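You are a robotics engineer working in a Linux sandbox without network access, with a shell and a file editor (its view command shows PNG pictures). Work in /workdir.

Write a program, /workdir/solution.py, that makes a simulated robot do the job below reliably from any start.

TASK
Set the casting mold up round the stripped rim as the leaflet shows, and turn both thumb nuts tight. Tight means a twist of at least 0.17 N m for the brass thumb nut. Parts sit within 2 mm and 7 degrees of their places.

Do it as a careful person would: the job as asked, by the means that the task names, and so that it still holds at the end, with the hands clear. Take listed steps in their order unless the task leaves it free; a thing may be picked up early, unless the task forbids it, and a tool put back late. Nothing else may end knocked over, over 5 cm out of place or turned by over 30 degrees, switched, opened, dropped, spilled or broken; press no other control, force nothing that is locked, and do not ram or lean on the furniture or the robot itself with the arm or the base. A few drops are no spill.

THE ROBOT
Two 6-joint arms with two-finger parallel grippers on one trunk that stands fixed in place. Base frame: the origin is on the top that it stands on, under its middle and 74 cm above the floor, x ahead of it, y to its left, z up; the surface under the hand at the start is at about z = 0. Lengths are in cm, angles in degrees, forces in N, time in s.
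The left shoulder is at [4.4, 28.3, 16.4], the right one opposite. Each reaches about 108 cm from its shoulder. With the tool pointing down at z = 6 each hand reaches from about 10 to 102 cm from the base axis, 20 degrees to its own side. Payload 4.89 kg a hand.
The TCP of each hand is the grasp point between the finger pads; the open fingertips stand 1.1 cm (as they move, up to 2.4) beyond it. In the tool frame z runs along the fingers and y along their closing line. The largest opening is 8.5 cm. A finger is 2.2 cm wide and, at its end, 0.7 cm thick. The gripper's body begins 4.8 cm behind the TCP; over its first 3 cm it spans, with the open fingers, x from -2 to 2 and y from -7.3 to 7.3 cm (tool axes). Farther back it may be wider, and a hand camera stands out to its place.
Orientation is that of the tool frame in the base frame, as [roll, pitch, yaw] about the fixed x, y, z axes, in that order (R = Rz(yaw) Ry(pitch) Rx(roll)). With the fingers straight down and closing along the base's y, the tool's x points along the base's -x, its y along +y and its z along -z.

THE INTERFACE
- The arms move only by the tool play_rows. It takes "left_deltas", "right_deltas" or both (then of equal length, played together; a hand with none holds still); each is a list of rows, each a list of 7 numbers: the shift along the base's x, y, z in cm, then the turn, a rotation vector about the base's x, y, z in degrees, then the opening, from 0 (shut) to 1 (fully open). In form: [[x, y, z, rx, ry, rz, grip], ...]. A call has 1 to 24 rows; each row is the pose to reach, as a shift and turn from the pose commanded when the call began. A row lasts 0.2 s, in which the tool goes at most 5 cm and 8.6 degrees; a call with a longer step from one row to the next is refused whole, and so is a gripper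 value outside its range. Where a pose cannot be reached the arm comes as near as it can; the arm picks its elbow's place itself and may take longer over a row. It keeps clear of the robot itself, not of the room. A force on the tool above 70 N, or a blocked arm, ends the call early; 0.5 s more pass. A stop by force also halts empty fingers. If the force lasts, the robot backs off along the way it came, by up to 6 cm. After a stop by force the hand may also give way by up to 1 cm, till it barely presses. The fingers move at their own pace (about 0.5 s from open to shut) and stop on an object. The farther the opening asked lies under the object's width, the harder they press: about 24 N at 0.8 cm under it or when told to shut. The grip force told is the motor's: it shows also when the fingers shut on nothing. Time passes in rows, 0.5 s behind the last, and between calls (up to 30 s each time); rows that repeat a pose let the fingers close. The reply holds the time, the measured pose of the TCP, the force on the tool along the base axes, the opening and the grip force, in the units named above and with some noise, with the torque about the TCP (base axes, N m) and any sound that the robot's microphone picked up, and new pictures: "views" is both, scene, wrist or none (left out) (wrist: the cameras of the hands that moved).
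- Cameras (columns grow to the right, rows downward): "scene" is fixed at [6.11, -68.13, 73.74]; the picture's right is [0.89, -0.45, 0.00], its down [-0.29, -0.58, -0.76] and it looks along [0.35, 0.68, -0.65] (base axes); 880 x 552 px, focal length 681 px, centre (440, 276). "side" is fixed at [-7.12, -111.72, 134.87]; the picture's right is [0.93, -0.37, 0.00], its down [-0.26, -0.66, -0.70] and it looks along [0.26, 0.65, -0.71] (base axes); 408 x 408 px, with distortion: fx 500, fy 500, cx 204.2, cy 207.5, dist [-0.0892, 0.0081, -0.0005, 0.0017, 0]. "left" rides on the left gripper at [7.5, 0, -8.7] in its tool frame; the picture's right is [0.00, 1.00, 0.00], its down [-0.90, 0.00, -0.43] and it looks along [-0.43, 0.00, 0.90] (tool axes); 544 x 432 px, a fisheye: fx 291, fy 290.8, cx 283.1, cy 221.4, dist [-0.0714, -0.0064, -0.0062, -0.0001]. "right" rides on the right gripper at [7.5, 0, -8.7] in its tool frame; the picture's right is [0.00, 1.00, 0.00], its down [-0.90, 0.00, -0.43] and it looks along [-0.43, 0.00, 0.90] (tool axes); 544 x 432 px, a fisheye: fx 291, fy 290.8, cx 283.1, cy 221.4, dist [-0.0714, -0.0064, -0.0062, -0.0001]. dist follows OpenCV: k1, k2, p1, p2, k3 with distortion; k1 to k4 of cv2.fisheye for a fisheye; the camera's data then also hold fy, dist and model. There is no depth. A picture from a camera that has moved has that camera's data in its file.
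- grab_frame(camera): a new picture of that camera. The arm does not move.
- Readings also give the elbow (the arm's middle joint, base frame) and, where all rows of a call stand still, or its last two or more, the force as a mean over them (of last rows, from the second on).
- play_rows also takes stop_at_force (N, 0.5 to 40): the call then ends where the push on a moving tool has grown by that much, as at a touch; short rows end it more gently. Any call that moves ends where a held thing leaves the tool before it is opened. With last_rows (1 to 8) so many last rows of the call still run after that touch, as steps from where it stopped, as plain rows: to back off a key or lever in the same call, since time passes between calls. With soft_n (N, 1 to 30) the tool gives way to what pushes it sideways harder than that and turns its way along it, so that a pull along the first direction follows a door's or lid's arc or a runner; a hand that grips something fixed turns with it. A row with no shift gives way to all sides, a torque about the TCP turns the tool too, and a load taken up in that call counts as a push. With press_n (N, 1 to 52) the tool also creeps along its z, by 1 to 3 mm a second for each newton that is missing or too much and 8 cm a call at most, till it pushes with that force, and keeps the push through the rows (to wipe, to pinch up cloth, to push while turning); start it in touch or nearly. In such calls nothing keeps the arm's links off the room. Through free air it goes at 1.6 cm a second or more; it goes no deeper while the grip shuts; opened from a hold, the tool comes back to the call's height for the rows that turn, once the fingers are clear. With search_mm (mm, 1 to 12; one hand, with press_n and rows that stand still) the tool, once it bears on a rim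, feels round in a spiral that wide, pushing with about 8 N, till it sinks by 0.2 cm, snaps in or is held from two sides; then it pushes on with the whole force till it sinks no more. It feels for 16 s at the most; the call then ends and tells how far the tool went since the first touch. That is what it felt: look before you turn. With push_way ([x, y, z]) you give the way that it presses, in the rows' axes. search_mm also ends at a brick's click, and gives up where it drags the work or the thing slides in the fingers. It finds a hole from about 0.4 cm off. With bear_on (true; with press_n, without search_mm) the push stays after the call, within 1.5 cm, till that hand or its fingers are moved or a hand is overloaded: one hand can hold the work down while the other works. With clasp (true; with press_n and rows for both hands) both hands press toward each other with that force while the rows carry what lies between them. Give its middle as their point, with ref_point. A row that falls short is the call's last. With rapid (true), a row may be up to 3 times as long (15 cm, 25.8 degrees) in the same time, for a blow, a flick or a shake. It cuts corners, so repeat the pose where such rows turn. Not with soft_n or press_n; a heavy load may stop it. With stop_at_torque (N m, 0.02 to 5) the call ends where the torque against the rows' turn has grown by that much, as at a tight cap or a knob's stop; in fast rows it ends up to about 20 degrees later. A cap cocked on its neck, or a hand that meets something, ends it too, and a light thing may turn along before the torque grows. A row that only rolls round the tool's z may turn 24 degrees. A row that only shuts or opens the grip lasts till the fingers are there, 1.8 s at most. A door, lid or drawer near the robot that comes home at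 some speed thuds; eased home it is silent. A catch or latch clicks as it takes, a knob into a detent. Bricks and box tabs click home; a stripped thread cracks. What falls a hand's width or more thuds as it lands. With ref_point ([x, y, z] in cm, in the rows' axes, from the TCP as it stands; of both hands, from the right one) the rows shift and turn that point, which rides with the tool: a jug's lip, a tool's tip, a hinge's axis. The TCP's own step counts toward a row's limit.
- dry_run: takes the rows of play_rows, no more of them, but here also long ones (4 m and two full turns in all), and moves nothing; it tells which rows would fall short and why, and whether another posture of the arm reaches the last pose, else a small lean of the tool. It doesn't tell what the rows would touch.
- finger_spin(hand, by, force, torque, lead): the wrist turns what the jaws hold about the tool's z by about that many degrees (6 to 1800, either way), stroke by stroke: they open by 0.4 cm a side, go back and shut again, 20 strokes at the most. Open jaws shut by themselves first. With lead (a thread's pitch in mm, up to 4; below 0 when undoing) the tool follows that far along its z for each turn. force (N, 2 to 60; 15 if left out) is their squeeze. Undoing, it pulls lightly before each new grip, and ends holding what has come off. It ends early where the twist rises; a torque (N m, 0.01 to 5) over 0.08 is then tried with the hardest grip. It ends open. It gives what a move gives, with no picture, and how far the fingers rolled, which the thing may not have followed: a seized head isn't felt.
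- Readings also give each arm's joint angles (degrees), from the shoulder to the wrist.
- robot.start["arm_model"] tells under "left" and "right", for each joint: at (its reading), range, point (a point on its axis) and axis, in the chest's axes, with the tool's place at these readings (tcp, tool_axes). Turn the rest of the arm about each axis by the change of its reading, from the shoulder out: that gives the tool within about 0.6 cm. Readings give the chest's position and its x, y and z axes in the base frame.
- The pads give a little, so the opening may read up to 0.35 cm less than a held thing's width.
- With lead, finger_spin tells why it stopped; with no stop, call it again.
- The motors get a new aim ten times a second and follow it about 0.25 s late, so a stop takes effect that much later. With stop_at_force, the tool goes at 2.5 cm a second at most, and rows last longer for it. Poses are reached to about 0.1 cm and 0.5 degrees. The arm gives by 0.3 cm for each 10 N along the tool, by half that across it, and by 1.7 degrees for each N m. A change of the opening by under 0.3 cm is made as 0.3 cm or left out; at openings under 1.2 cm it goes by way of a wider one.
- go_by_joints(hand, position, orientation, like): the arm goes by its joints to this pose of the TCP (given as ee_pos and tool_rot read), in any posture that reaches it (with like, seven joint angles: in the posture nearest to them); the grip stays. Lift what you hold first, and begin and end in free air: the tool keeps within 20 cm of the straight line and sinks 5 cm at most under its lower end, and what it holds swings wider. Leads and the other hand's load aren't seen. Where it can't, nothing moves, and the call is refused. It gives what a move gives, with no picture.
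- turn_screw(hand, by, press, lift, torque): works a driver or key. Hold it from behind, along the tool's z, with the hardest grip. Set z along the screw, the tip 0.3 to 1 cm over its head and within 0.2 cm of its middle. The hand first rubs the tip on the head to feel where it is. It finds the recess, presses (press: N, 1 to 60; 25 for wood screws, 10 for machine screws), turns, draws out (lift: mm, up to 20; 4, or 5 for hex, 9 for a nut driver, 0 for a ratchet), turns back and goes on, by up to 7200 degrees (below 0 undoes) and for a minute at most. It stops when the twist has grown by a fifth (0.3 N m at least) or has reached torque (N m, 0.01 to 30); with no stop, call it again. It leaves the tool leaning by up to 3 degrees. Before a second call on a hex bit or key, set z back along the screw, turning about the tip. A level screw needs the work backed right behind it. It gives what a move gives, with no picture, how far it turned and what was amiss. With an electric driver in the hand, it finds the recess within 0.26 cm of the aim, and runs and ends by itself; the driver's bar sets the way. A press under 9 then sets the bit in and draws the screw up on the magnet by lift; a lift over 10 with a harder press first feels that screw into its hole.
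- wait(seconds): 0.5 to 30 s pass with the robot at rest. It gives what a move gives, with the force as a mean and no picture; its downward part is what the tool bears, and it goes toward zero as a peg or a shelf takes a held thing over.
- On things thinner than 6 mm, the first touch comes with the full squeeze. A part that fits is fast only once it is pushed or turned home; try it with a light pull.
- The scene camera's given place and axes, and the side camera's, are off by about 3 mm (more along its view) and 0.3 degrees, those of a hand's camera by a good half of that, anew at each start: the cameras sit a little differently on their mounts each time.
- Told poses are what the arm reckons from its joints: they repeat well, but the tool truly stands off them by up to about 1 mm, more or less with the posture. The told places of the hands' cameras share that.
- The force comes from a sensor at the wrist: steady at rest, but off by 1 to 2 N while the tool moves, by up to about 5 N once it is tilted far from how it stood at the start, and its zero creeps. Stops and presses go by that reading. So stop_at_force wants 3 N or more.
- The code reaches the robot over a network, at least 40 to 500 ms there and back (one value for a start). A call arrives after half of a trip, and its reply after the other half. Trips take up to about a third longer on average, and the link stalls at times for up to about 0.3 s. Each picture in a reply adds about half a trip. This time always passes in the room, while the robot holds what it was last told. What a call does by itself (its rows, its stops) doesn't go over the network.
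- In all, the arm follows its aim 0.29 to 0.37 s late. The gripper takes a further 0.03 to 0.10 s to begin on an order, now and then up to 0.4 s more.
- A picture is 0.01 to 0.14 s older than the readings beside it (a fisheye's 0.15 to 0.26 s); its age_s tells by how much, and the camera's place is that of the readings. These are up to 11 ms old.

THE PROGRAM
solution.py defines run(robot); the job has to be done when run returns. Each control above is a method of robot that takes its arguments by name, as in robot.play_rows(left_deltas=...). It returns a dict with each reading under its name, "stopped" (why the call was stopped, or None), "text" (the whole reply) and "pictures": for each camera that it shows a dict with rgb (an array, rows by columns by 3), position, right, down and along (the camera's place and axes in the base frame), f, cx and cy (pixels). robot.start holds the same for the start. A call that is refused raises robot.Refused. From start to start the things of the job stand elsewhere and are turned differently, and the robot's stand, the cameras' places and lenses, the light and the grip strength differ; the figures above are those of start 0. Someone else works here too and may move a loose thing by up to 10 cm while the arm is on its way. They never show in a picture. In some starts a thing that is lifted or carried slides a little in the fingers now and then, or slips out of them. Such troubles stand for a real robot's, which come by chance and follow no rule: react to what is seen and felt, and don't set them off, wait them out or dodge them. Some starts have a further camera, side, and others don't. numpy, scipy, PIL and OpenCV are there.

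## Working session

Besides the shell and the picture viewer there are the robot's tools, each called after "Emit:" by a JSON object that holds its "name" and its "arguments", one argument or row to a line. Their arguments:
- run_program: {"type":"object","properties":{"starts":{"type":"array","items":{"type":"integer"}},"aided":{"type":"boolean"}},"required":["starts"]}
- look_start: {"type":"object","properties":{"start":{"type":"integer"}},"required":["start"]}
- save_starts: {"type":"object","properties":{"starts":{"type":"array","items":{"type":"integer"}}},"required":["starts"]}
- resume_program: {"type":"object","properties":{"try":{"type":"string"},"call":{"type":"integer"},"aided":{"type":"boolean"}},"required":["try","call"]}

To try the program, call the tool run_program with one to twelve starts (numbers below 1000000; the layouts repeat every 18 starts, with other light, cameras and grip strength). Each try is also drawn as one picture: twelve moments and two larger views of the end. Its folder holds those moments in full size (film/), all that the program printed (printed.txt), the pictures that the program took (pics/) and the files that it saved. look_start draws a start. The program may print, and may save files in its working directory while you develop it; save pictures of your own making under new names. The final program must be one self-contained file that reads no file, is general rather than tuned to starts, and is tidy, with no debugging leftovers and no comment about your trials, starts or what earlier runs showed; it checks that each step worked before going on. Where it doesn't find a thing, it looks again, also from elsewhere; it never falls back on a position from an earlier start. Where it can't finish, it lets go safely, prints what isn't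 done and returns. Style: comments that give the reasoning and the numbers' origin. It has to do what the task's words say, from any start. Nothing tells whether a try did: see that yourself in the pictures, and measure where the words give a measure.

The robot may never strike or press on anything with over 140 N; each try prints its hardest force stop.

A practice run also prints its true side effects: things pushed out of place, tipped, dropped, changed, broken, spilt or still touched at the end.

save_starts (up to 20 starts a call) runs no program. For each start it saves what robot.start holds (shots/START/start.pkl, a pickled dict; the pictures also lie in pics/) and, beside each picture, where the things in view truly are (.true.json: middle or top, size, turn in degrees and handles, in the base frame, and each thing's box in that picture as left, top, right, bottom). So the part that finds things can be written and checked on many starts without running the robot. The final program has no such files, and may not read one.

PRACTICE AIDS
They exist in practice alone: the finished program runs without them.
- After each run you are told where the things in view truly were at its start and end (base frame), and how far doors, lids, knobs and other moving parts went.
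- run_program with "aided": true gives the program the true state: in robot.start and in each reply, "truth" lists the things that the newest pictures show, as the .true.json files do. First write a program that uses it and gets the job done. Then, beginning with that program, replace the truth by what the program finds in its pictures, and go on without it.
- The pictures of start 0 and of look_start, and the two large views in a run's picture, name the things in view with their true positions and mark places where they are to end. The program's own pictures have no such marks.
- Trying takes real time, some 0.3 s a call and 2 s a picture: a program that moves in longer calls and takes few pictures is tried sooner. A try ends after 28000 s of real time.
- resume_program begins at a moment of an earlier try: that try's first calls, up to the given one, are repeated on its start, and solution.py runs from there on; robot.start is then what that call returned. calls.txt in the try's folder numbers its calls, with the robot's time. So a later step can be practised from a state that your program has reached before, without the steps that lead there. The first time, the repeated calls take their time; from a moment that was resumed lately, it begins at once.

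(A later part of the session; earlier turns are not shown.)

```bash
cd /workdir; cat src/0_header.py src/a_geometry.py src/b_parts.py
```

```text
import collections
import functools
import itertools
import typing

import cv2
import numpy as np
from scipy import ndimage
from scipy.spatial import ConvexHull
from scipy.spatial.transform import Rotation

# ---------------------------------------------------------------------------
# Geometry (cm and degrees throughout)
# ---------------------------------------------------------------------------

X, Y, Z = np.eye(3)


def unit(v):
    return v / (np.linalg.norm(v, axis=-1, keepdims=True) + 1e-12)


def turn(vector):
    """The rotation matrix of a rotation vector."""
    return Rotation.from_rotvec(vector, degrees=True).as_matrix()


def turn_vector(matrix):
    return Rotation.from_matrix(matrix).as_rotvec(degrees=True)


def angle(a, b):
    return np.degrees(np.arctan2(np.linalg.norm(np.cross(a, b)), np.dot(a, b)))


def swing(a, b):
    """The smallest rotation that takes direction a to direction b."""
    axis = np.cross(a, b) + 1e-9 * np.cross(a, (0.6, 0.8, 0))      # opposite directions have no axis of their own
    return turn(axis / (np.linalg.norm(axis) + 1e-30) * angle(a, b))


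def apart(a, b):
    """The distance of two points as seen from above."""
    return np.linalg.norm(a[:2] - b[:2])


def heading(v):
    return np.degrees(np.arctan2(v[1], v[0]))


def wrap(a):
    return (a + 180) % 360 - 180


class Pose:
    """A rigid placement: p -> R p + t."""

    def __init__(self, t=(0, 0, 0), R=np.eye(3)):
        self.t, self.R = np.array(t, float), np.array(R, float)

    def __call__(self, points):
        return np.asarray(points) @ self.R.T + self.t

    def __matmul__(self, other):
        return Pose(self(other.t), self.R @ other.R)

    def inv(self):
        return Pose(-self.t @ self.R, self.R.T)

    def shifted(self, shift):
        return Pose(self.t + shift, self.R)

    def at_height(self, z):
        return Pose((*self.t[:2], z), self.R)

    def turned(self, R, about):
        return Pose(about + R @ (self.t - about), R @ self.R)

    @property
    def tilt(self):
        return angle(self.R[:, 2], Z)


def level(x, y, z, yaw=0.0):
    return Pose((x, y, z), turn(yaw * Z))


class Solid:
    """A convex body, kept as its planes, its triangles and points along its edges."""

    def __init__(self, corners, spacing=0.6):
        corners = np.array(corners, float)
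        hull = ConvexHull(corners)
        planes = np.unique(hull.equations.round(5), axis=0)
        self.normals, self.offsets = planes[:, :3], planes[:, 3]
        self.triangles, self.facing = corners[hull.simplices], hull.equations[:, :3]
        pairs = sorted({tuple(sorted((s[i], s[i - 1]))) for s in hull.simplices for i in range(3)})
        self.points = np.vstack([corners] + [
            np.linspace(a, b, int(np.linalg.norm(a - b) / spacing) + 2)[1:-1] for a, b in corners[np.array(pairs)]])
        self.middle = corners.mean(0)
        self.radius = np.linalg.norm(corners - self.middle, axis=1).max()

    def distance(self, points, stretch=1.0):
        """How far points lie outside (at least); below zero inside. Gaps along z count stretch times."""
        weights = np.where(abs(self.normals[:, 2]) > 0.99, stretch, 1)
        return ((points @ self.normals.T + self.offsets) * weights).max(1)

    def entry(self, eye, rays):
        """How far rays from eye go till they enter it. It is taken a little small, not to hide its own edges."""
        rate = rays @ self.normals.T
        rate[np.abs(rate) < 1e-9] = 1e-9
        cut = -(self.normals @ eye + self.offsets + 0.015) / rate
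        enter, leave = np.where(rate < 0, cut, 0).max(1), np.where(rate > 0, cut, np.inf).min(1)
        return np.where(enter < leave, enter, np.inf)


def rectangle(x0, x1, y0, y1):
    return np.array([[x0, y0], [x1, y0], [x1, y1], [x0, y1]], float)


def polygon(x, y, radius, n, start=0.0):
    a = np.radians(start + np.arange(n) * 360 / n)
    return np.c_[x + radius * np.cos(a), y + radius * np.sin(a)]


def at_height(outline, z):
    return np.c_[outline, np.full(len(outline), float(z))]


def prism(outline, z0, z1, spacing=0.6):
    return Solid(np.vstack([at_height(outline, z0), at_height(outline, z1)]), spacing)


class Shape:
    """What a thing looks like (edges) and the room it takes (solids), in its own axes.

    The origin is the middle of its underside and z is up when it is in place.
    """

    def __init__(self, size):
        self.size = np.array(size, float)
        self.face, self.face_height = [], size[2]     # its outline from above, then those of its windows
        self.middle = Z * size[2] / 2
        self.solids, self.lathes = [], []
        self.points, self.tangents = np.zeros((0, 3)), np.zeros((0, 3))

    def cloud(self):
        return np.vstack([solid.points for solid in self.solids])

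    def skin(self):
        """Points spread evenly over its surface, and the outward directions there."""
        triangles = np.vstack([solid.triangles for solid in self.solids])
        facing = np.vstack([solid.facing for solid in self.solids])
        areas = np.linalg.norm(np.cross(*(triangles[:, 1:] - triangles[:, :1]).swapaxes(0, 1)), axis=1).cumsum()
        count = int(min(50 + areas[-1], 220))
        chosen = np.searchsorted(areas, (np.arange(count) + 0.5) / count * areas[-1])
        points = (np.random.default_rng(0).dirichlet((1, 1, 1), count)[..., None] * triangles[chosen]).sum(1)
        outside = np.all([solid.distance(points) > -0.01 for solid in self.solids], 0)
        return points[outside], facing[chosen][outside]

    def add(self, points, tangents):
        self.points = np.vstack([self.points, points])
        self.tangents = np.vstack([self.tangents, np.broadcast_to(tangents, points.shape)])

    def line(self, a, b, spacing=0.25, trim=0.12):
        self.add(*along_line(np.array(a, float), np.array(b, float), spacing, trim))

    def loop(self, outline, z, **options):
        corners = at_height(outline, z)
        for a, b in zip(corners, np.roll(corners, 1, 0)):
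            self.line(a, b, **options)

    def uprights(self, outline, z0, z1, **options):
        for x, y in outline:
            self.line((x, y, z0), (x, y, z1), **options)

    def ring(self, x, y, z, radius):
        out = at_height(polygon(0, 0, 1, max(10, int(radius * 40))), 0)
        self.add(out * radius + (x, y, z), np.cross(Z, out))

    def lathe(self, x, y, *pieces):
        """A round body from convex pieces of its profile, each [(radius, z), ...] upward."""
        for piece in pieces:
            self.solids.append(Solid(np.vstack([at_height(polygon(x, y, r, 12), z) for r, z in piece]), 1.0))
        profile = [p for piece in pieces for p in piece]
        profile = [p for i, p in enumerate(profile) if i == 0 or p != profile[i - 1]]
        self.lathes.append((np.array([x, y, 0.0]), np.array([(0, profile[0][1]), *profile, (0, profile[-1][1])])))

    def edges(self, eye):
        """Points and directions of the edges that may show from eye."""
        found = [(self.points, self.tangents)]
        for centre, profile in self.lathes:
            found += [(p + centre, t) for p, t in lathe_edges(profile, eye - centre)]
        return np.vstack([p for p, _ in found]), np.vstack([t for _, t in found])


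def along_line(a, b, spacing, trim):
    length = np.linalg.norm(b - a)
    end = min(trim / length, 0.5)
    points = a + np.linspace(end, 1 - end, int(max(length - 2 * trim, 0) / spacing + 1.5))[:, None] * (b - a)
    return points, np.tile((b - a) / length, (len(points), 1))


def lathe_edges(profile, eye):
    """The outline of a round body as seen from eye, and its sharp rings."""
    normals = unit(np.diff(profile, axis=0)[:, ::-1] * (1, -1))
    away, bearing = np.hypot(*eye[:2]) + 1e-9, np.arctan2(eye[1], eye[0])
    for (r, z), below, above in zip(profile[1:-1], normals, normals[1:]):
        out = at_height(polygon(0, 0, 1, max(10, int(r * 45))), 0)
        sight = np.c_[out @ eye - r, np.full(len(out), eye[2] - z)]
        front_below, front_above = sight @ below > 0, sight @ above > 0
        sharp = below @ above < 0.5
        keep = (front_below | front_above) if sharp else (front_below != front_above)
        yield (out * r + z * Z)[keep], np.cross(Z, out)[keep]
    for (r0, z0), (r1, z1), (nr, nz) in zip(profile, profile[1:], normals):
        cosine = (r0 - nz * (eye[2] - z0) / nr) / away if abs(nr) > 1e-6 else 2
        if abs(cosine) < 1:
            for a in (bearing + np.arccos(cosine), bearing - np.arccos(cosine)):
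                out = np.array([np.cos(a), np.sin(a), 0])
                yield along_line(out * r0 + z0 * Z, out * r1 + z1 * Z, 0.15, 0.1)


class Body:
    """A shape at a pose."""

    def __init__(self, shape, pose):
        self.shape, self.pose = shape, pose

    @property
    def middle(self):
        return self.pose(self.shape.middle)

    def points(self):
        return self.pose(self.shape.cloud)

    def entry(self, eye, rays):
        eye, rays = self.pose.inv()(eye), rays @ self.pose.R
        ranges = np.full(len(rays), np.inf)
        for solid in self.shape.solids:
            to = solid.middle - eye
            near = to @ to - (rays @ to) ** 2 < solid.radius ** 2
            if near.any():
                ranges[near] = np.minimum(ranges[near], solid.entry(eye, rays[near]))
        return ranges

    def distance(self, points, limit, stretch=1.0):
        """The least distance of points from it, or limit if that is smaller."""
        points, cloud, margin = self.pose.inv()(points), self.shape.cloud, max(limit, 0)
        points = points[((points > cloud.min(0) - margin) & (points < cloud.max(0) + margin)).all(1)]
        for solid in self.shape.solids if len(points) else ():
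            limit = min(limit, solid.distance(points, stretch).min())
        return limit


def block(outline, z0, z1, spacing):
    shape = Shape((0, 0, z1))
    shape.solids.append(prism(outline, z0, z1, spacing))
    return Body(shape, Pose())


def clearance(movers, bodies, limit, stretch=1.0):
    """The least gap between movers and the bodies or the table, or limit if that is smaller."""
    for mover in movers:
        points = mover.points()
        limit = min(limit, stretch * points[:, 2].min())
        for body in bodies:
            others = body.points()
            if (others.min(0) < points.max(0) + limit).all() and (points.min(0) < others.max(0) + limit).all():
                limit = mover.distance(others, body.distance(points, limit, stretch), stretch)
    return limit


# ---------------------------------------------------------------------------
# The kit and the gripper. Sizes were measured on the parts, in close pictures
# and by touch. The mold's x runs from the domes' end to the cone's end.
# ---------------------------------------------------------------------------

SLAB_TOP, POST_TOP, WALL_TOP, STUD_TOP = 1.2, 5.2, 5.6, 7.8
PLATE_THICK, PIN_HIGH, FRAME_THICK = 1.2, 0.6, 0.8
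STUD_X = 7.0
DOME_PINS, RIM_PIN, CONE_PIN = ((-3.2, 1.8), (-3.2, -1.8)), (-0.4, 0.0), (3.1, 0.0)
STAND_SLOTS, STAND_FLOOR = (-5.1, -1.7, 1.7, 5.1), 0.4
BOARD_THICK = 0.6


def base_shape():
    shape = Shape((17.2, 10.0, STUD_TOP))
    slab = rectangle(-8.57, 8.57, -4.97, 4.97)
    shape.face, shape.face_height = [slab], SLAB_TOP
    shape.loop(slab, SLAB_TOP, spacing=0.35)
    shape.solids.append(prism(slab, 0, SLAB_TOP, 1.0))
    post = np.array([[4.4, 2.4], [5.0, 2.4], [5.0, 2.9], [5.6, 2.9], [5.6, 2.4], [6.2, 2.4],
                     [6.2, 4.2], [4.4, 4.2], [4.4, 3.6], [4.9, 3.6], [4.9, 3.0], [4.4, 3.0]])
    for sx in (1, -1):
        for sy in (1, -1):
            shape.loop(post * (sx, sy), POST_TOP, spacing=0.28, trim=0.15)
            shape.uprights(post[[0, 1, 4, 5, 6, 7, 8, 11]] * (sx, sy), SLAB_TOP, POST_TOP, spacing=0.6, trim=0.3)
            for piece in ((4.4, 5.0, 2.4, 3.0), (5.6, 6.2, 2.4, 4.2), (4.4, 6.2, 3.6, 4.2), (4.9, 6.2, 2.9, 4.2)):
                shape.solids.append(prism(rectangle(*piece) * (sx, sy), SLAB_TOP, POST_TOP, 1.0))
        spacer = polygon(sx * STUD_X, 0, 0.65, 6, 30)
        shape.loop(spacer, WALL_TOP)
        shape.solids.append(prism(spacer, SLAB_TOP, WALL_TOP, 1.0))
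        shape.lathe(sx * STUD_X, 0, [(0.29, WALL_TOP), (0.29, STUD_TOP)])
    return shape


def plate_shape():
    shape = Shape((9.9, 5.9, PLATE_THICK))
    corner = np.array([[4.95, 2.35], [4.35, 2.35], [4.35, 2.95]])
    outline = np.vstack([corner, corner[::-1] * (-1, 1), -corner, corner[::-1] * (1, -1)])
    shape.face = [outline]
    shape.loop(outline, PLATE_THICK)
    shape.loop(outline, 0, spacing=0.4)
    shape.solids += [prism(rectangle(-4.95, 4.95, -2.35, 2.35), 0, PLATE_THICK),
                     prism(rectangle(-4.35, 4.35, -2.95, 2.95), 0, PLATE_THICK)]
    for x, y in (*DOME_PINS, RIM_PIN, CONE_PIN):
        shape.lathe(x, y, [(0.22, PLATE_THICK), (0.22, PLATE_THICK + PIN_HIGH)])
    return shape


def wall_shape(length):
    shape = Shape((length, 0.5, 4.4))
    outline = rectangle(-length / 2, length / 2, -0.25, 0.25)
    shape.loop(outline, 4.4, spacing=0.15)
    shape.loop(outline, 0, spacing=0.15)
    shape.uprights(outline, 0, 4.4, spacing=0.2)
    shape.solids.append(prism(outline, 0, 4.4))
    return shape


def frame_shape():
    shape = Shape((16.0, 8.2, FRAME_THICK))
    outline, window = shape.face = rectangle(-8, 8, -4.1, 4.1), rectangle(-4.8, 4.8, -2.8, 2.8)
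    for z in (0, FRAME_THICK):
        shape.loop(outline, z, spacing=0.3, trim=0.6)
        shape.loop(window, z, spacing=0.3)
    for s in (1, -1):
        for z in (0, FRAME_THICK):
            shape.ring(s * STUD_X, 0, z, 0.38)
        shape.solids += [prism(rectangle(4.8, 8, -4.1, 4.1) * s, 0, FRAME_THICK),
                         prism(rectangle(-8, 8, 2.8, 4.1) * s, 0, FRAME_THICK)]
    return shape


def round_shape(*pieces, rings=()):
    radius, height = max(r for piece in pieces for r, _ in piece), pieces[-1][-1][1]
    shape = Shape((2 * radius, 2 * radius, height))
    shape.face = [polygon(0, 0, radius, 24)]
    shape.lathe(0, 0, *pieces)
    for ring, z in rings:
        shape.ring(0, 0, z, ring)
    return shape


def stand_shape():
    """The walls' stand: its slots run along x, like the walls in it."""
    shape = Shape((11.6, 12.8, 1.4))
    outline = rectangle(-5.8, 5.8, -6.4, 6.4)
    shape.face = [outline]
    shape.loop(outline, 1.4, spacing=0.4)
    shape.solids.append(prism(outline, 0, 1.4, 1.0))
    return shape


def leaflet_shape():
    """The leaflet leans back along x. From above, only the strip along its foot shows true."""
    shape = Shape((27, 42, 27))
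    shape.face, shape.face_height = [rectangle(0, 3, -21, 21)], 0
    shape.solids.append(Solid([(x, y, z) for x, z in ((0, 0), (13.7, 27), (27, 0)) for y in (-21, 21)], 2.0))
    return shape


BASE, STAND, LEAFLET = base_shape(), stand_shape(), leaflet_shape()
PLATE, FRAME, SHORT_WALL, LONG_WALL = plate_shape(), frame_shape(), wall_shape(5.7), wall_shape(9.7)
DOME = round_shape([(0.7, 0), (0.7, 0.95), (0.66, 1.17), (0.55, 1.37), (0.37, 1.52), (0.12, 1.61)])
CONE = round_shape([(0.72, 0), (0.72, 1.0)], [(0.72, 1.0), (1.2, 2.4), (1.2, 3.2)])
# The rim's lip and hub show on its spoked side only.
RIM = round_shape([(1.8, 0), (1.8, 1.8)], rings=[(0.3, 0), (0.3, 1.8), (0.6, 1.8), (1.6, 1.8)])
NUT = round_shape([(0.7, 0), (0.7, 0.4)], [(1.22, 0.4), (1.22, 1.4)], rings=[(0.31, 0), (0.31, 1.4)])
ROUND, WALLS, ON_PINS = (CONE, RIM, NUT, DOME), (LONG_WALL, SHORT_WALL), (DOME, RIM, CONE)

FULL_OPEN = 8.53


def fingertip(opening):
    """How far the fingertips stand beyond the TCP; they swing on a linkage."""
    return np.interp(opening, (0, 1.4, 2.5, 3.6, 5.0, 6.0, 7.0, 8.1, 8.53),
                     (2.38, 2.39, 2.36, 2.28, 2.08, 1.88, 1.60, 1.22, 1.07))


@functools.cache
def gripper_shape(opening, camera):
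    """The hand in the tool's axes: pads, links, body, flange, a box, and the camera with 0.7 to spare."""
    shape = Shape((0, 0, 0))
    inner, tip = opening / 2, fingertip(opening)
    root = tip - 3.75
    for s in (1, -1):
        links = [(1.3, inner, root), (1.3, inner + 1.4, root), (1.3, inner + 3.1, root - 0.8),
                 (1.3, 6.3 + 0.03 * opening, -6.2 - 0.3 * opening), (1.9, 3.7, -9.0), (1.9, 0.6, -9.0),
                 (1.9, 0.4 + 0.45 * inner, root - 2.6)]
        shape.solids += [
            prism(rectangle(-1.1, 1.1, s * inner, s * (inner + 0.75)), root, tip, 0.4),
            prism(rectangle(-0.85, 0.85, s * (inner + 0.7), s * (inner + 1.35)), root, tip - 0.55),
            Solid([(side * x, s * y, z) for x, y, z in links for side in (1, -1)], 1.5)]
    shape.solids += [prism(rectangle(-2, 2, -3.9, 3.9), -8.0, -4.8, 2.0),
                     prism(polygon(0, 0, 4.2, 8), -28.0, -7.8, 3.0),
                     prism(rectangle(-5.6, 0, -2.2, 2.2), -12.0, -8.0, 2.0)]
    if camera:
        shape.solids.append(prism(rectangle(3, 9.9, -2.8, 2.8), -12.0, -7.5, 2.0))
    return shape


def gripper(pose, opening, camera=True):
    return Body(gripper_shape(round(float(opening), 1), camera), pose)


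def wrist_shape():
    """From the last joint, a link goes 10 along x to the one before, and the next 12.7 along y to the forearm."""
    shape = Shape((0, 0, 0))
    shape.solids += [prism(rectangle(*link), -5, 5, 2.5) for link in ((-5, 15, -5, 5), (5, 15, 5, 18))]
    return shape


WRIST, WRIST_AT = wrist_shape(), -24.2 * Z


class Handle(typing.NamedTuple):
    """A box within a part whose two faces across one axis can be gripped. On a round side they are lines."""
    centre: tuple
    half: tuple
    axis: int


def handles(centre, half, axes):
    return tuple(Handle(centre, half, "xyz".index(axis)) for axis in axes)


class Kind(typing.NamedTuple):
    """How a part is handled. It goes into the mold with the fingers straight down."""
    name: str
    width: float        # between the pads
    tip: float          # the fingertips' height over the part's underside
    yaws: tuple         # how the hand may be turned against the part
    entry: float        # how high over its seat the part meets posts, pin or stud
    ups: tuple          # what points up as it rests: upright first, then each a quarter turn further from that
    handles: tuple      # to move it or turn it over by
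    rest: float = 0.0   # how high over its seat it is let go


ANY = tuple(range(0, 360, 15))
KINDS = {
    PLATE: Kind("plate", 5.9, 0.25, (0, 180), POST_TOP - SLAB_TOP, (Z, X, -Z),
                handles((0, 0, 0.6), (4.3, 2.95, 0.6), "y")),
    # Across its whole width, so that a touch on the studs doesn't tip it.
    FRAME: Kind("frame", 8.2, 0.15, (0, 180), STUD_TOP - WALL_TOP, (Z, Y),
                handles((0, 0, 0.4), (7.5, 4.1, 0.4), "y") + handles((6.4, 0, 0.4), (1.6, 2.8, 0.4), "xz")
                + handles((0, 3.45, 0.4), (4.8, 0.65, 0.4), "yz")),
    CONE: Kind("cone", 2.4, 1.6, ANY, PIN_HIGH, (Z, turn(80 * Y) @ Z, -Z),
               handles((0, 0, 2.8), (0, 1.2, 0.4), "y") + handles((0, 0, 1.6), (0.5, 0.5, 1.6), "z")),
    RIM: Kind("rim", 3.5, 0.4, ANY, PIN_HIGH, (Z, X, -Z),
              handles((0, 0, 0.9), (0, 1.75, 0.9), "y") + handles((0, 0, 0.9), (1.2, 1.2, 0.9), "z")),
    DOME: Kind("dome", 1.4, 0.3, ANY, PIN_HIGH, (Z, turn(93 * Y) @ Z),
               handles((0, 0, 0.6), (0, 0.7, 0.6), "y") + handles((0, 0, 0.8), (0.2, 0.2, 0.8), "z")),
    # A nut's collar slips over the stud, and its thread begins 0.6 above the frame.
    NUT: Kind("nut", 2.4, 0.4, ANY, STUD_TOP - WALL_TOP - FRAME_THICK, (Z, X, -Z),
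              handles((0, 0, 0.9), (0, 1.2, 0.5), "y") + handles((0, 0, 0.7), (0.5, 0.5, 0.7), "z"), rest=0.6),
    # No finger fits between a short wall and the cone or stud, so it is held by its ends.
    # The fingers then meet the posts, and it slides the last 0.7 down its slots by itself.
    SHORT_WALL: Kind("short wall", 5.7, 3.3, (90, 270), POST_TOP - SLAB_TOP, (Z, Y),
                     handles((0, 0, 2.2), (2.85, 0.25, 2.2), "xyz"), rest=0.7),
    # A long wall is too long to be held by its ends, so from flat it goes by way of standing on one.
    LONG_WALL: Kind("long wall", 0.5, 3.15, (0, 180), POST_TOP - SLAB_TOP, (Z, X, Y),
                    handles((0, 0, 2.2), (4.85, 0.25, 2.2), "yz")),
}

# The leaflet's order, with each part's seat in the base's axes.
PLATE_TOP = SLAB_TOP + PLATE_THICK
STEPS = [(PLATE, level(0, 0, SLAB_TOP)),
         *((DOME, level(*pin, PLATE_TOP)) for pin in DOME_PINS),
         (RIM, level(*RIM_PIN, PLATE_TOP)),
         (CONE, level(*CONE_PIN, PLATE_TOP)),
         *((SHORT_WALL, level(x, 0, SLAB_TOP, 90)) for x in (-5.3, 5.3)),
         *((LONG_WALL, level(0, y, SLAB_TOP)) for y in (3.3, -3.3)),
         (FRAME, level(0, 0, WALL_TOP)),
         *((NUT, level(x, 0, WALL_TOP + FRAME_THICK)) for x in (-STUD_X, STUD_X))]


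def flipped(part, turns):
    """The part after each of these turns (rotation vectors in its own axes) about its middle."""
    return [Body(part.shape, part.pose @ Pose().turned(turn(vector), part.shape.middle)) for vector in turns]


def twins(part):
    """The poses in which the part fills the same room. Of a round one, the first has its y level."""
    if part.shape in ROUND:
        return flipped(part, [(heading(part.pose.R[2]) + yaw) * Z for yaw in ANY])
    return flipped(part, 180 * np.array([0 * Z, Z] if part.shape is PLATE else [0 * Z, Z, X, Y]))


def nearest_rest(part):
    """Which of its ways to rest the part is nearest to, its twin that rests so, and how far off it is."""
    off, rank, twin = min(((angle(twin.pose.R @ up, Z), rank, twin) for twin in twins(part)
                           for rank, up in enumerate(KINDS[part.shape].ups)), key=lambda found: round(found[0], 3))
    return rank, twin, off


def resting(shape, R, at, floor):
    """A part turned by R, with its middle over a point and its lowest point on the floor."""
    return Body(shape, Pose((*(at - R @ shape.middle)[:2], floor - (shape.cloud @ R[2]).min()), R))

cat: src/0_header.py: No such file or directory
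```

```bash
cd /workdir; cat src/c_vision.py src/d_finding.py
```

```text
# ---------------------------------------------------------------------------
# Measuring: a shape's edges are laid over the pictures and moved till they fit
# ---------------------------------------------------------------------------

class View:
    """One picture of a hand's fisheye camera."""

    def __init__(self, picture, mount, own_hand):
        self.image = np.asarray(picture["rgb"], np.float32)
        axes = np.array([picture["right"], picture["down"], picture["along"]]).T
        self.told = Pose(picture["position"], Rotation.from_matrix(axes).as_matrix())
        self.pose = self.told @ mount
        self.focal = np.array([picture["f"], picture.get("fy", picture["f"])])
        self.centre = np.array([picture["cx"], picture["cy"]])
        self.bend = np.r_[np.array(picture["dist"])[::-1], 1.0]
        self.own_hand = own_hand

    def project(self, points):
        p = (points - self.pose.t) @ self.pose.R
        off = np.sqrt(p[..., 0] ** 2 + p[..., 1] ** 2) + 1e-9
        theta = np.minimum(np.arctan2(off, p[..., 2]), 1.3)
        return self.centre + self.focal * p[..., :2] * (theta * np.polyval(self.bend, theta ** 2) / off)[..., None]

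    def within(self, pixels, border=4):
        """Inside the picture and its round field, which is 282 px in radius."""
        size = np.array(self.image.shape[1::-1])
        return (((pixels > border) & (pixels < size - 1 - border)).all(-1)
                & (np.linalg.norm(pixels - self.centre, axis=-1) < 276 - border))

    def sees(self, points, bodies=()):
        seen = self.within(self.project(points))
        sight = points - self.pose.t
        for body in (self.own_hand, *bodies):
            seen[seen] = body.entry(self.pose.t, unit(sight[seen])) > np.linalg.norm(sight[seen], axis=1)
        return seen

    def rays(self, pixels):
        slope = (pixels - self.centre) / self.focal
        angles = np.linspace(0, 1.3, 50)
        theta = np.interp(np.linalg.norm(slope, axis=-1), angles * np.polyval(self.bend, angles ** 2), angles)
        return np.c_[unit(slope) * np.sin(theta)[:, None], np.cos(theta)] @ self.pose.R.T

    def sample(self, pixels):
        pixels = pixels.astype(np.float32)
        return cv2.remap(self.image, pixels[..., 0], pixels[..., 1], cv2.INTER_LINEAR,
                         borderMode=cv2.BORDER_REPLICATE)

    def edges(self, body, others=()):
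        """The body's edge points in sight: where they are, their pixels and the normals there."""
        points, tangents = body.shape.edges(body.pose.inv()(self.pose.t))
        points, tangents = body.pose(points), tangents @ body.pose.R.T
        seen = self.sees(points, (body, *others))
        points, tangents = points[seen], tangents[seen]
        pixels = self.project(points)
        along = self.project(points + 0.01 * tangents) - pixels
        # An edge that points at the camera has no length in the picture.
        full = 0.01 * self.focal[0] / np.linalg.norm(points - self.pose.t, axis=1)
        keep = np.linalg.norm(along, axis=1) > 0.2 * full
        return points[keep], pixels[keep], unit(along[keep])[:, ::-1] * (-1, 1)

    def nearest_edge(self, pixels, normals, reach):
        """Along each normal, the offset (px) and the steepness of the likeliest change in colour."""
        steps = np.arange(-reach - 1.5, reach + 1.51, 0.25)
        line = pixels[:, None] + steps[:, None] * normals[:, None]
        aside = 0.7 * normals[:, None, ::-1] * (-1, 1)
        profile = (self.sample(line - aside) + self.sample(line) + self.sample(line + aside)) / 3
        slope = 4 * np.linalg.norm(ndimage.gaussian_filter1d(profile, 2.5, axis=1, order=1), axis=2)
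        mid = slope[:, 6:-6]
        peaks = (mid >= slope[:, 5:-7]) & (mid >= slope[:, 7:-5])
        merit = np.sqrt(mid) * peaks * np.exp(-0.5 * (steps[6:-6] / (0.9 * reach)) ** 2)
        best, rows = merit.argmax(1) + 6, np.arange(len(pixels))
        a, b, c = (slope[rows, best + k] for k in (-1, 0, 1))
        offset = steps[best] + 0.25 * np.clip(0.5 * (a - c) / np.minimum(a - 2 * b + c, -1e-6), -1, 1)
        return offset, b * peaks.any(1)


def crowded(pixels, normals):
    """Edges with a parallel one under 2.5 px away: blur runs the two together."""
    gap = pixels[:, None] - pixels
    across = np.abs((gap * normals[:, None]).sum(2))
    close = ((gap ** 2).sum(2) < 20) & (np.abs(normals @ normals.T) > 0.95)
    return (close & (across > 0.8) & (across < 2.5)).any(1)


# How far each of a pose's six numbers (shift, then turn) is expected to be off before a fit.
FIXED = np.full(6, 1e-4)
ARM = np.full(6, 0.03)      # a camera's place, from one posture of the arm to the next
MOUNT = np.full(6, 0.2)     # a camera on its mount, as the robot's description gives it

# How far (px) each round of a fit looks for edges: from a guess good to 0.15 cm, and to 0.4 cm.
FINE, COARSE = (3, 2, 1.5), (6, 4, 3, 2, 1.5, 1.5)


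class Support(typing.NamedTuple):
    """Of a body's edge points in sight, so many lie within 0.8 px of an edge in the pictures."""
    good: int
    seen: int

    @property
    def share(self):
        """0.6 to 0.95 for a thing in its true place, under 0.45 by chance."""
        return self.good / (self.seen + 5)

    @property
    def margin(self):
        """To compare poses that differ in a few edges only: a hidden edge counts neither for nor against."""
        return self.good - 0.4 * self.seen


def support(views, body, others=()):
    good = seen = 0
    for view in views:
        _, pixels, normals = view.edges(body, others)
        if len(pixels):
            offset, steepness = view.nearest_edge(pixels, normals, 1.5)
            good, seen = good + ((np.abs(offset) < 0.8) & (steepness > 2.5)).sum(), seen + len(pixels)
    return Support(good, seen)


def fit(views, bodies, slack, others=(), reaches=COARSE, axes=np.eye(3), view_slack=FIXED, mount_slack=FIXED):
    """Move the bodies, each as far as its slack along these axes allows, till edges and pictures agree.

    The views may give a little too. Returns what all of them gave alike: the error of the camera's mount.
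    """
    body_starts, view_starts = [Body(b.shape, b.pose) for b in bodies], [v.pose for v in views]
    spread = np.concatenate([*slack, *[view_slack] * len(views), mount_slack])
    steps = np.zeros((len(bodies) + len(views) + 1, 6))
    for reach in reaches:
        rows, misses, weights = [np.zeros((0, steps.size))], [[]], [[]]
        for (k, view), (j, body) in itertools.product(enumerate(views), enumerate(bodies)):
            points, pixels, normals = view.edges(body, [b for b in (*bodies, *others) if b is not body])
            if len(points) < 3:
                continue
            offset, steepness = view.nearest_edge(pixels, normals, reach)
            pull = ((view.project(points[:, None] + 0.01 * np.eye(3)) - pixels[:, None]) * normals[:, None]).sum(2) * 100
            row = np.zeros((len(points), len(steps), 6))
            row[:, j] = np.c_[pull @ axes, np.radians(np.cross(points - body.middle, pull)) @ axes]
            row[:, -1] = row[:, len(bodies) + k] = -np.c_[
                pull @ view.pose.R, np.radians(np.cross(points - view.pose.t, pull)) @ view.pose.R]
            rows.append(row.reshape(len(points), -1))
            misses.append(offset)
            # Grain makes slopes of up to about 2 levels a pixel.
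            weights.append(np.clip((steepness - 2) / 6, 0, 1) * np.where(crowded(pixels, normals), 0.2, 1))
        rows, misses, weights = np.vstack(rows), np.concatenate(misses), np.concatenate(weights)
        change = np.zeros(steps.size)
        for _ in range(6):
            # Neighbouring points err together, so each counts as good to 0.7 px only; far ones fade out.
            w = weights / (1 + ((misses - rows @ change) / (0.35 * reach)) ** 2) ** 2 / 0.7 ** 2
            change = np.linalg.solve(rows.T @ (rows * w[:, None]) + np.diag(spread ** -2.0),
                                     rows.T @ (w * misses) - steps.ravel() / spread ** 2)
        steps += change.reshape(steps.shape)
        for body, start, step in zip(bodies, body_starts, steps):
            body.pose = start.pose.turned(turn(axes @ step[3:]), start.middle).shifted(axes @ step[:3])
        for view, start, step in zip(views, view_starts, steps[len(bodies):] + steps[-1]):
            view.pose = start @ Pose(step[:3], turn(step[3:]))
    return Pose(steps[-1, :3], turn(steps[-1, 3:]))


# ---------------------------------------------------------------------------
# Finding: several pictures are merged into a view from above, and searched
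# for each thing's colour within its outline
# ---------------------------------------------------------------------------

def colours(rgb):
    """Brightness, blue over red, and green over both. As logarithms, the last two hardly mind shade."""
    r, g, b = np.moveaxis(np.log(rgb + 8), -1, 0)
    return np.stack([(r + g + b) / 3, b - r, g - (r + b) / 2], -1)


# The lowest and the highest colour of each thing, from deep shade to glare.
YELLOW = (3.6, -2.6, 0.17), (5.6, -0.4, 1.2)
WHITE = (4.7, -0.15, -0.04), (5.6, 0.15, 0.05)
BLUE = (3.0, 0.3, -0.06), (5.4, 1.4, 0.12)
COLOURS = {
    BASE: WHITE, LEAFLET: WHITE, DOME: YELLOW, NUT: YELLOW,
    **dict.fromkeys(WALLS, ((4.2, -0.15, -0.04), (5.6, 0.16, 0.05))),
    PLATE: ((3.2, -0.4, 0.22), (5.5, 0.2, 0.8)),
    CONE: ((3.0, -2.4, -1.0), (5.5, -0.25, -0.13)),
    RIM: ((4.0, -0.6, 0.02), (5.6, -0.05, 0.16)),
    FRAME: ((3.0, -0.15, -0.04), (4.7, 0.2, 0.05)),
    STAND: ((3.4, -0.9, -0.02), (5.1, -0.25, 0.12)),
}
COLOUR_NOISE = np.array([0.2, 0.08, 0.04])


def likeness(colour, limits):
    beyond = np.maximum(np.maximum(limits[0] - colour, colour - limits[1]), 0) / COLOUR_NOISE
    return np.exp(-0.5 * (beyond ** 2).sum(-1)).astype(np.float32)


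def colour_share(views, part, others):
    """How much of what is seen of a part has its colour."""
    points, found = part.pose(part.shape.skin[0]), [np.zeros(2)]
    for view in views:
        seen = view.sees(points, (part, *others))
        found.append(likeness(colours(view.sample(view.project(points[None]))[0]), COLOURS[part.shape])[seen])
    return np.concatenate(found).mean()


class TopView:
    """An area at one height, as the median of the pictures: what is higher or lower, and glare, fade out."""

    def __init__(self, views, area, height, cell):
        self.cell, self.height = cell, height
        self.grid = np.stack(np.meshgrid(np.arange(*area[:2], cell), np.arange(*area[2:], cell), [height]), -1)[:, :, 0]
        sparse = self.grid[::4, ::4]
        layers = []
        for view in views:
            seen = ndimage.binary_erosion(view.sees(sparse.reshape(-1, 3)).reshape(sparse.shape[:2]), border_value=1)
            seen = np.kron(seen, np.ones((4, 4), bool))[:len(self.grid), :self.grid.shape[1]]
            layers.append(np.where(seen[..., None], colours(view.sample(view.project(self.grid))), np.inf))
        layers = np.sort(layers, 0)
        count = np.isfinite(layers).sum(0, keepdims=True)
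        median = sum(np.take_along_axis(layers, k, 0)[0] for k in ((count - 1) // 2, count // 2)) / 2
        self.seen = count[0, ..., 0] > 0
        self.colour = median[tuple(ndimage.distance_transform_edt(~self.seen, return_indices=True)[1])]
        # Edges as vectors of the doubled angle, so that it doesn't matter which side is the lighter.
        scaled = self.colour / COLOUR_NOISE
        gy, gx = (ndimage.gaussian_filter(scaled, (1.2, 1.2, 0), order=o) for o in ((1, 0, 0), (0, 1, 0)))
        power = (gx ** 2 + gy ** 2).sum(-1) + 0.25 ** 2
        self.edges = [(e.sum(-1) / power * self.seen).astype(np.float32) for e in (gx ** 2 - gy ** 2, 2 * gx * gy)]

    def merit(self, shape, yaw, colour):
        """At every place, how well the shape's outline, turned by yaw, lies on edges and holds its colour."""
        outlines = [turn(yaw * Z)[:2, :2] @ outline.T / self.cell for outline in shape.face]
        half = int(np.abs(outlines[0]).max()) + 2
        inside, *edges = np.zeros((3, 2 * half + 1, 2 * half + 1), np.float32)
        cv2.fillPoly(inside, [(16 * (o.T + half)).astype(np.int32) for o in outlines], 1.0, shift=4)
        for outline in outlines:
            for a, b in zip(outline.T, np.roll(outline.T, 1, 0)):
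                columns, rows = np.rint(np.linspace(a, b, int(np.linalg.norm(b - a)) + 2) + half).astype(int).T
                across = 2 * np.radians(heading(b - a) + 90)
                edges[0][rows, columns], edges[1][rows, columns] = np.cos(across), np.sin(across)
        total = lambda image, kernel: cv2.filter2D(image, -1, kernel, borderType=cv2.BORDER_CONSTANT)
        return (np.maximum(sum(map(total, self.edges, edges)) / np.hypot(*edges).sum(), 0)
                * total(colour, inside / inside.sum()))

    def matches(self, shape, yaws):
        """The likeliest poses of a shape, the best first."""
        colour = likeness(self.colour, COLOURS[shape]) * self.seen
        merits = np.array([self.merit(shape, yaw, colour) for yaw in yaws])
        merit = merits.max(0)
        peaks = (merit == ndimage.maximum_filter(merit, int(min(shape.size[:2]) / self.cell) | 1)) & (merit > 0.05)
        return [level(*self.grid[i, j, :2], self.height - shape.face_height, yaws[merits[:, i, j].argmax()])
                for i, j in sorted(zip(*peaks.nonzero()), key=lambda at: -merit[at])]

    def board(self):
        """The blue board that the kit lies on, as far as it is in view."""
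        blue = ndimage.binary_opening(likeness(self.colour, BLUE) * self.seen > 0.5, iterations=3)
        labels = ndimage.label(blue)[0]
        points = self.grid[labels == np.bincount(labels.ravel(), blue.ravel()).argmax()][:, :2]
        return block(cv2.boxPoints(cv2.minAreaRect(points.astype(np.float32))), -1, BOARD_THICK, 0.5)


class Silhouettes:
    """Finds a part however it lies: it must cover its colour in all pictures at once.

    Each pixel votes for (1) or against (-1). It abstains where a known thing
    hides the point in question, or could have that colour itself.
    """

    def __init__(self, views, shape, things):
        self.shape, self.layers = shape, []
        for view in views:
            height, width = view.image.shape[:2]
            pixels = np.mgrid[:height:2, :width:2][::-1].reshape(2, -1).T + 0.5
            full = lambda values: np.kron(values.reshape(height // 2, -1), np.ones((2, 2), values.dtype))
            rays, alike = view.rays(pixels), likeness(colours(view.image), COLOURS[shape])
            # Stretches of the colour that are wider than the part can look are table or mat.
            across = int(min(1.3 * np.median(shape.size) * view.focal[0] / (view.pose.t[2] - 4), 200)) | 1
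            explained = cv2.morphologyEx(alike, cv2.MORPH_OPEN, np.ones((across, across), np.uint8)) > 0.3
            ranges = np.where(view.within(pixels), np.abs(view.pose.t[2] / rays[:, 2]), 0)
            for thing in (view.own_hand, *things):
                entry = thing.entry(view.pose.t, rays)
                shown = full(entry < ranges)
                ranges = np.minimum(ranges, entry)
                if shown.any() and (thing.shape is LEAFLET or alike[shown].mean() > 0.25):
                    explained |= shown
            votes = np.minimum(2 * alike - 1, ~ndimage.maximum_filter(explained, 7))
            self.layers.append((view, votes, ndimage.minimum_filter(full(ranges), 3)))

    @staticmethod
    def votes(layers, points):
        """Each view's votes on points, and the lines of sight from these to it."""
        for view, votes, ranges in layers:
            pixels = np.clip(np.rint(view.project(points)), 0, np.array(votes.shape[::-1]) - 1).astype(int)
            at, sight = (pixels[..., 1], pixels[..., 0]), view.pose.t - points
            distance = np.sqrt(np.einsum("...i,...i", sight, sight))
            yield votes[at] * (distance < ranges[at] + 0.4), sight, distance

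    def tally(self, layers, middles, turns):
        """For poses given by middle and rotation, the votes within the outline, each by its size in the picture."""
        points, facing = self.shape.skin
        points = middles[:, None] + (points - self.shape.middle) @ turns.swapaxes(1, 2)
        facing = facing @ turns.swapaxes(1, 2)
        return sum((vote * np.maximum(np.einsum("...i,...i", facing, sight), 0) / distance ** 3).sum(1)
                   for vote, sight, distance in self.votes(layers, points))

    def blobs(self, area):
        """Clusters of points in the area that the pictures vote for, the weightiest first."""
        step = 0.4 if self.shape in ROUND else 0.5
        grid = np.moveaxis(np.mgrid[area[0]:area[1]:step, area[2]:area[3]:step, 0.4:9:step], 0, -1)
        votes = np.array([vote for vote, _, _ in self.votes(self.layers, grid)], np.float32)
        weight = votes.sum(0) / ((votes != 0).sum(0) + 1)
        labels, count = ndimage.label(weight > 0.4, np.ones((3, 3, 3)))
        order = np.argsort(-ndimage.sum(weight - 0.3, labels, np.arange(count) + 1))
        return [grid[labels == label + 1] for label in order[:4]]

    def poses(self, blob):
        """Throw the part onto a blob in many ways, and let the best of them climb. Returns those that end apart."""
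        shape, rng = self.shape, np.random.default_rng(0)
        shown = np.argsort([-vote.sum() for vote, _, _ in self.votes(self.layers, blob)])
        layers = [self.layers[k] for k in shown[:4]]
        rests = Rotation.from_matrix([swing(up, Z) for up in KINDS[shape].ups])
        spins = Rotation.from_euler("z", rng.uniform(0, 7, (1200, 1))) * rests[rng.integers(len(rests), size=1200)]
        turns = np.vstack([spins.as_matrix(), Rotation.random(1200, random_state=0).as_matrix()])
        spots = rng.choice(shape.skin[0], len(turns)) - shape.middle
        middles = rng.choice(blob, len(turns)) - np.einsum("nij,nj->ni", turns, spots)
        best = np.argsort(-self.tally(layers, middles, turns))[:16]
        middles, turns = middles[best], turns[best]
        # A step turns the part's far ends about as far as it shifts them.
        levers = np.sqrt(shape.size @ shape.size - shape.size ** 2) / 2
        for size in np.geomspace(0.3 * levers.max(), 0.06, 24):
            steps = rng.normal(0, size, (24, len(best), 6)) * (rng.random((24, len(best), 6)) < 0.5)
            steps[0] = 0
            middles = middles + steps[..., :3]
            turns = turns @ Rotation.from_rotvec(steps[..., 3:].reshape(-1, 3) / levers).as_matrix().reshape(24, -1, 3, 3)
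            totals = self.tally(layers, middles.reshape(-1, 3), turns.reshape(-1, 3, 3)).reshape(24, -1)
            fittest = totals.argmax(0), np.arange(len(best))
            middles, turns, totals = middles[fittest], turns[fittest], totals[fittest]
        found = []
        for k in np.argsort(-totals):
            part = Body(shape, Pose(middles[k] - turns[k] @ shape.middle, turns[k]))
            if totals[k] > 0.7 * totals.max() and all(unlike(part, other) > 0.3 for other in found):
                found.append(part)
        return found[:5]


def unlike(a, b):
    """How far one part sticks out of another."""
    points = b.pose.inv()(a.points())
    return np.min([solid.distance(points) for solid in b.shape.solids], 0).max()
```

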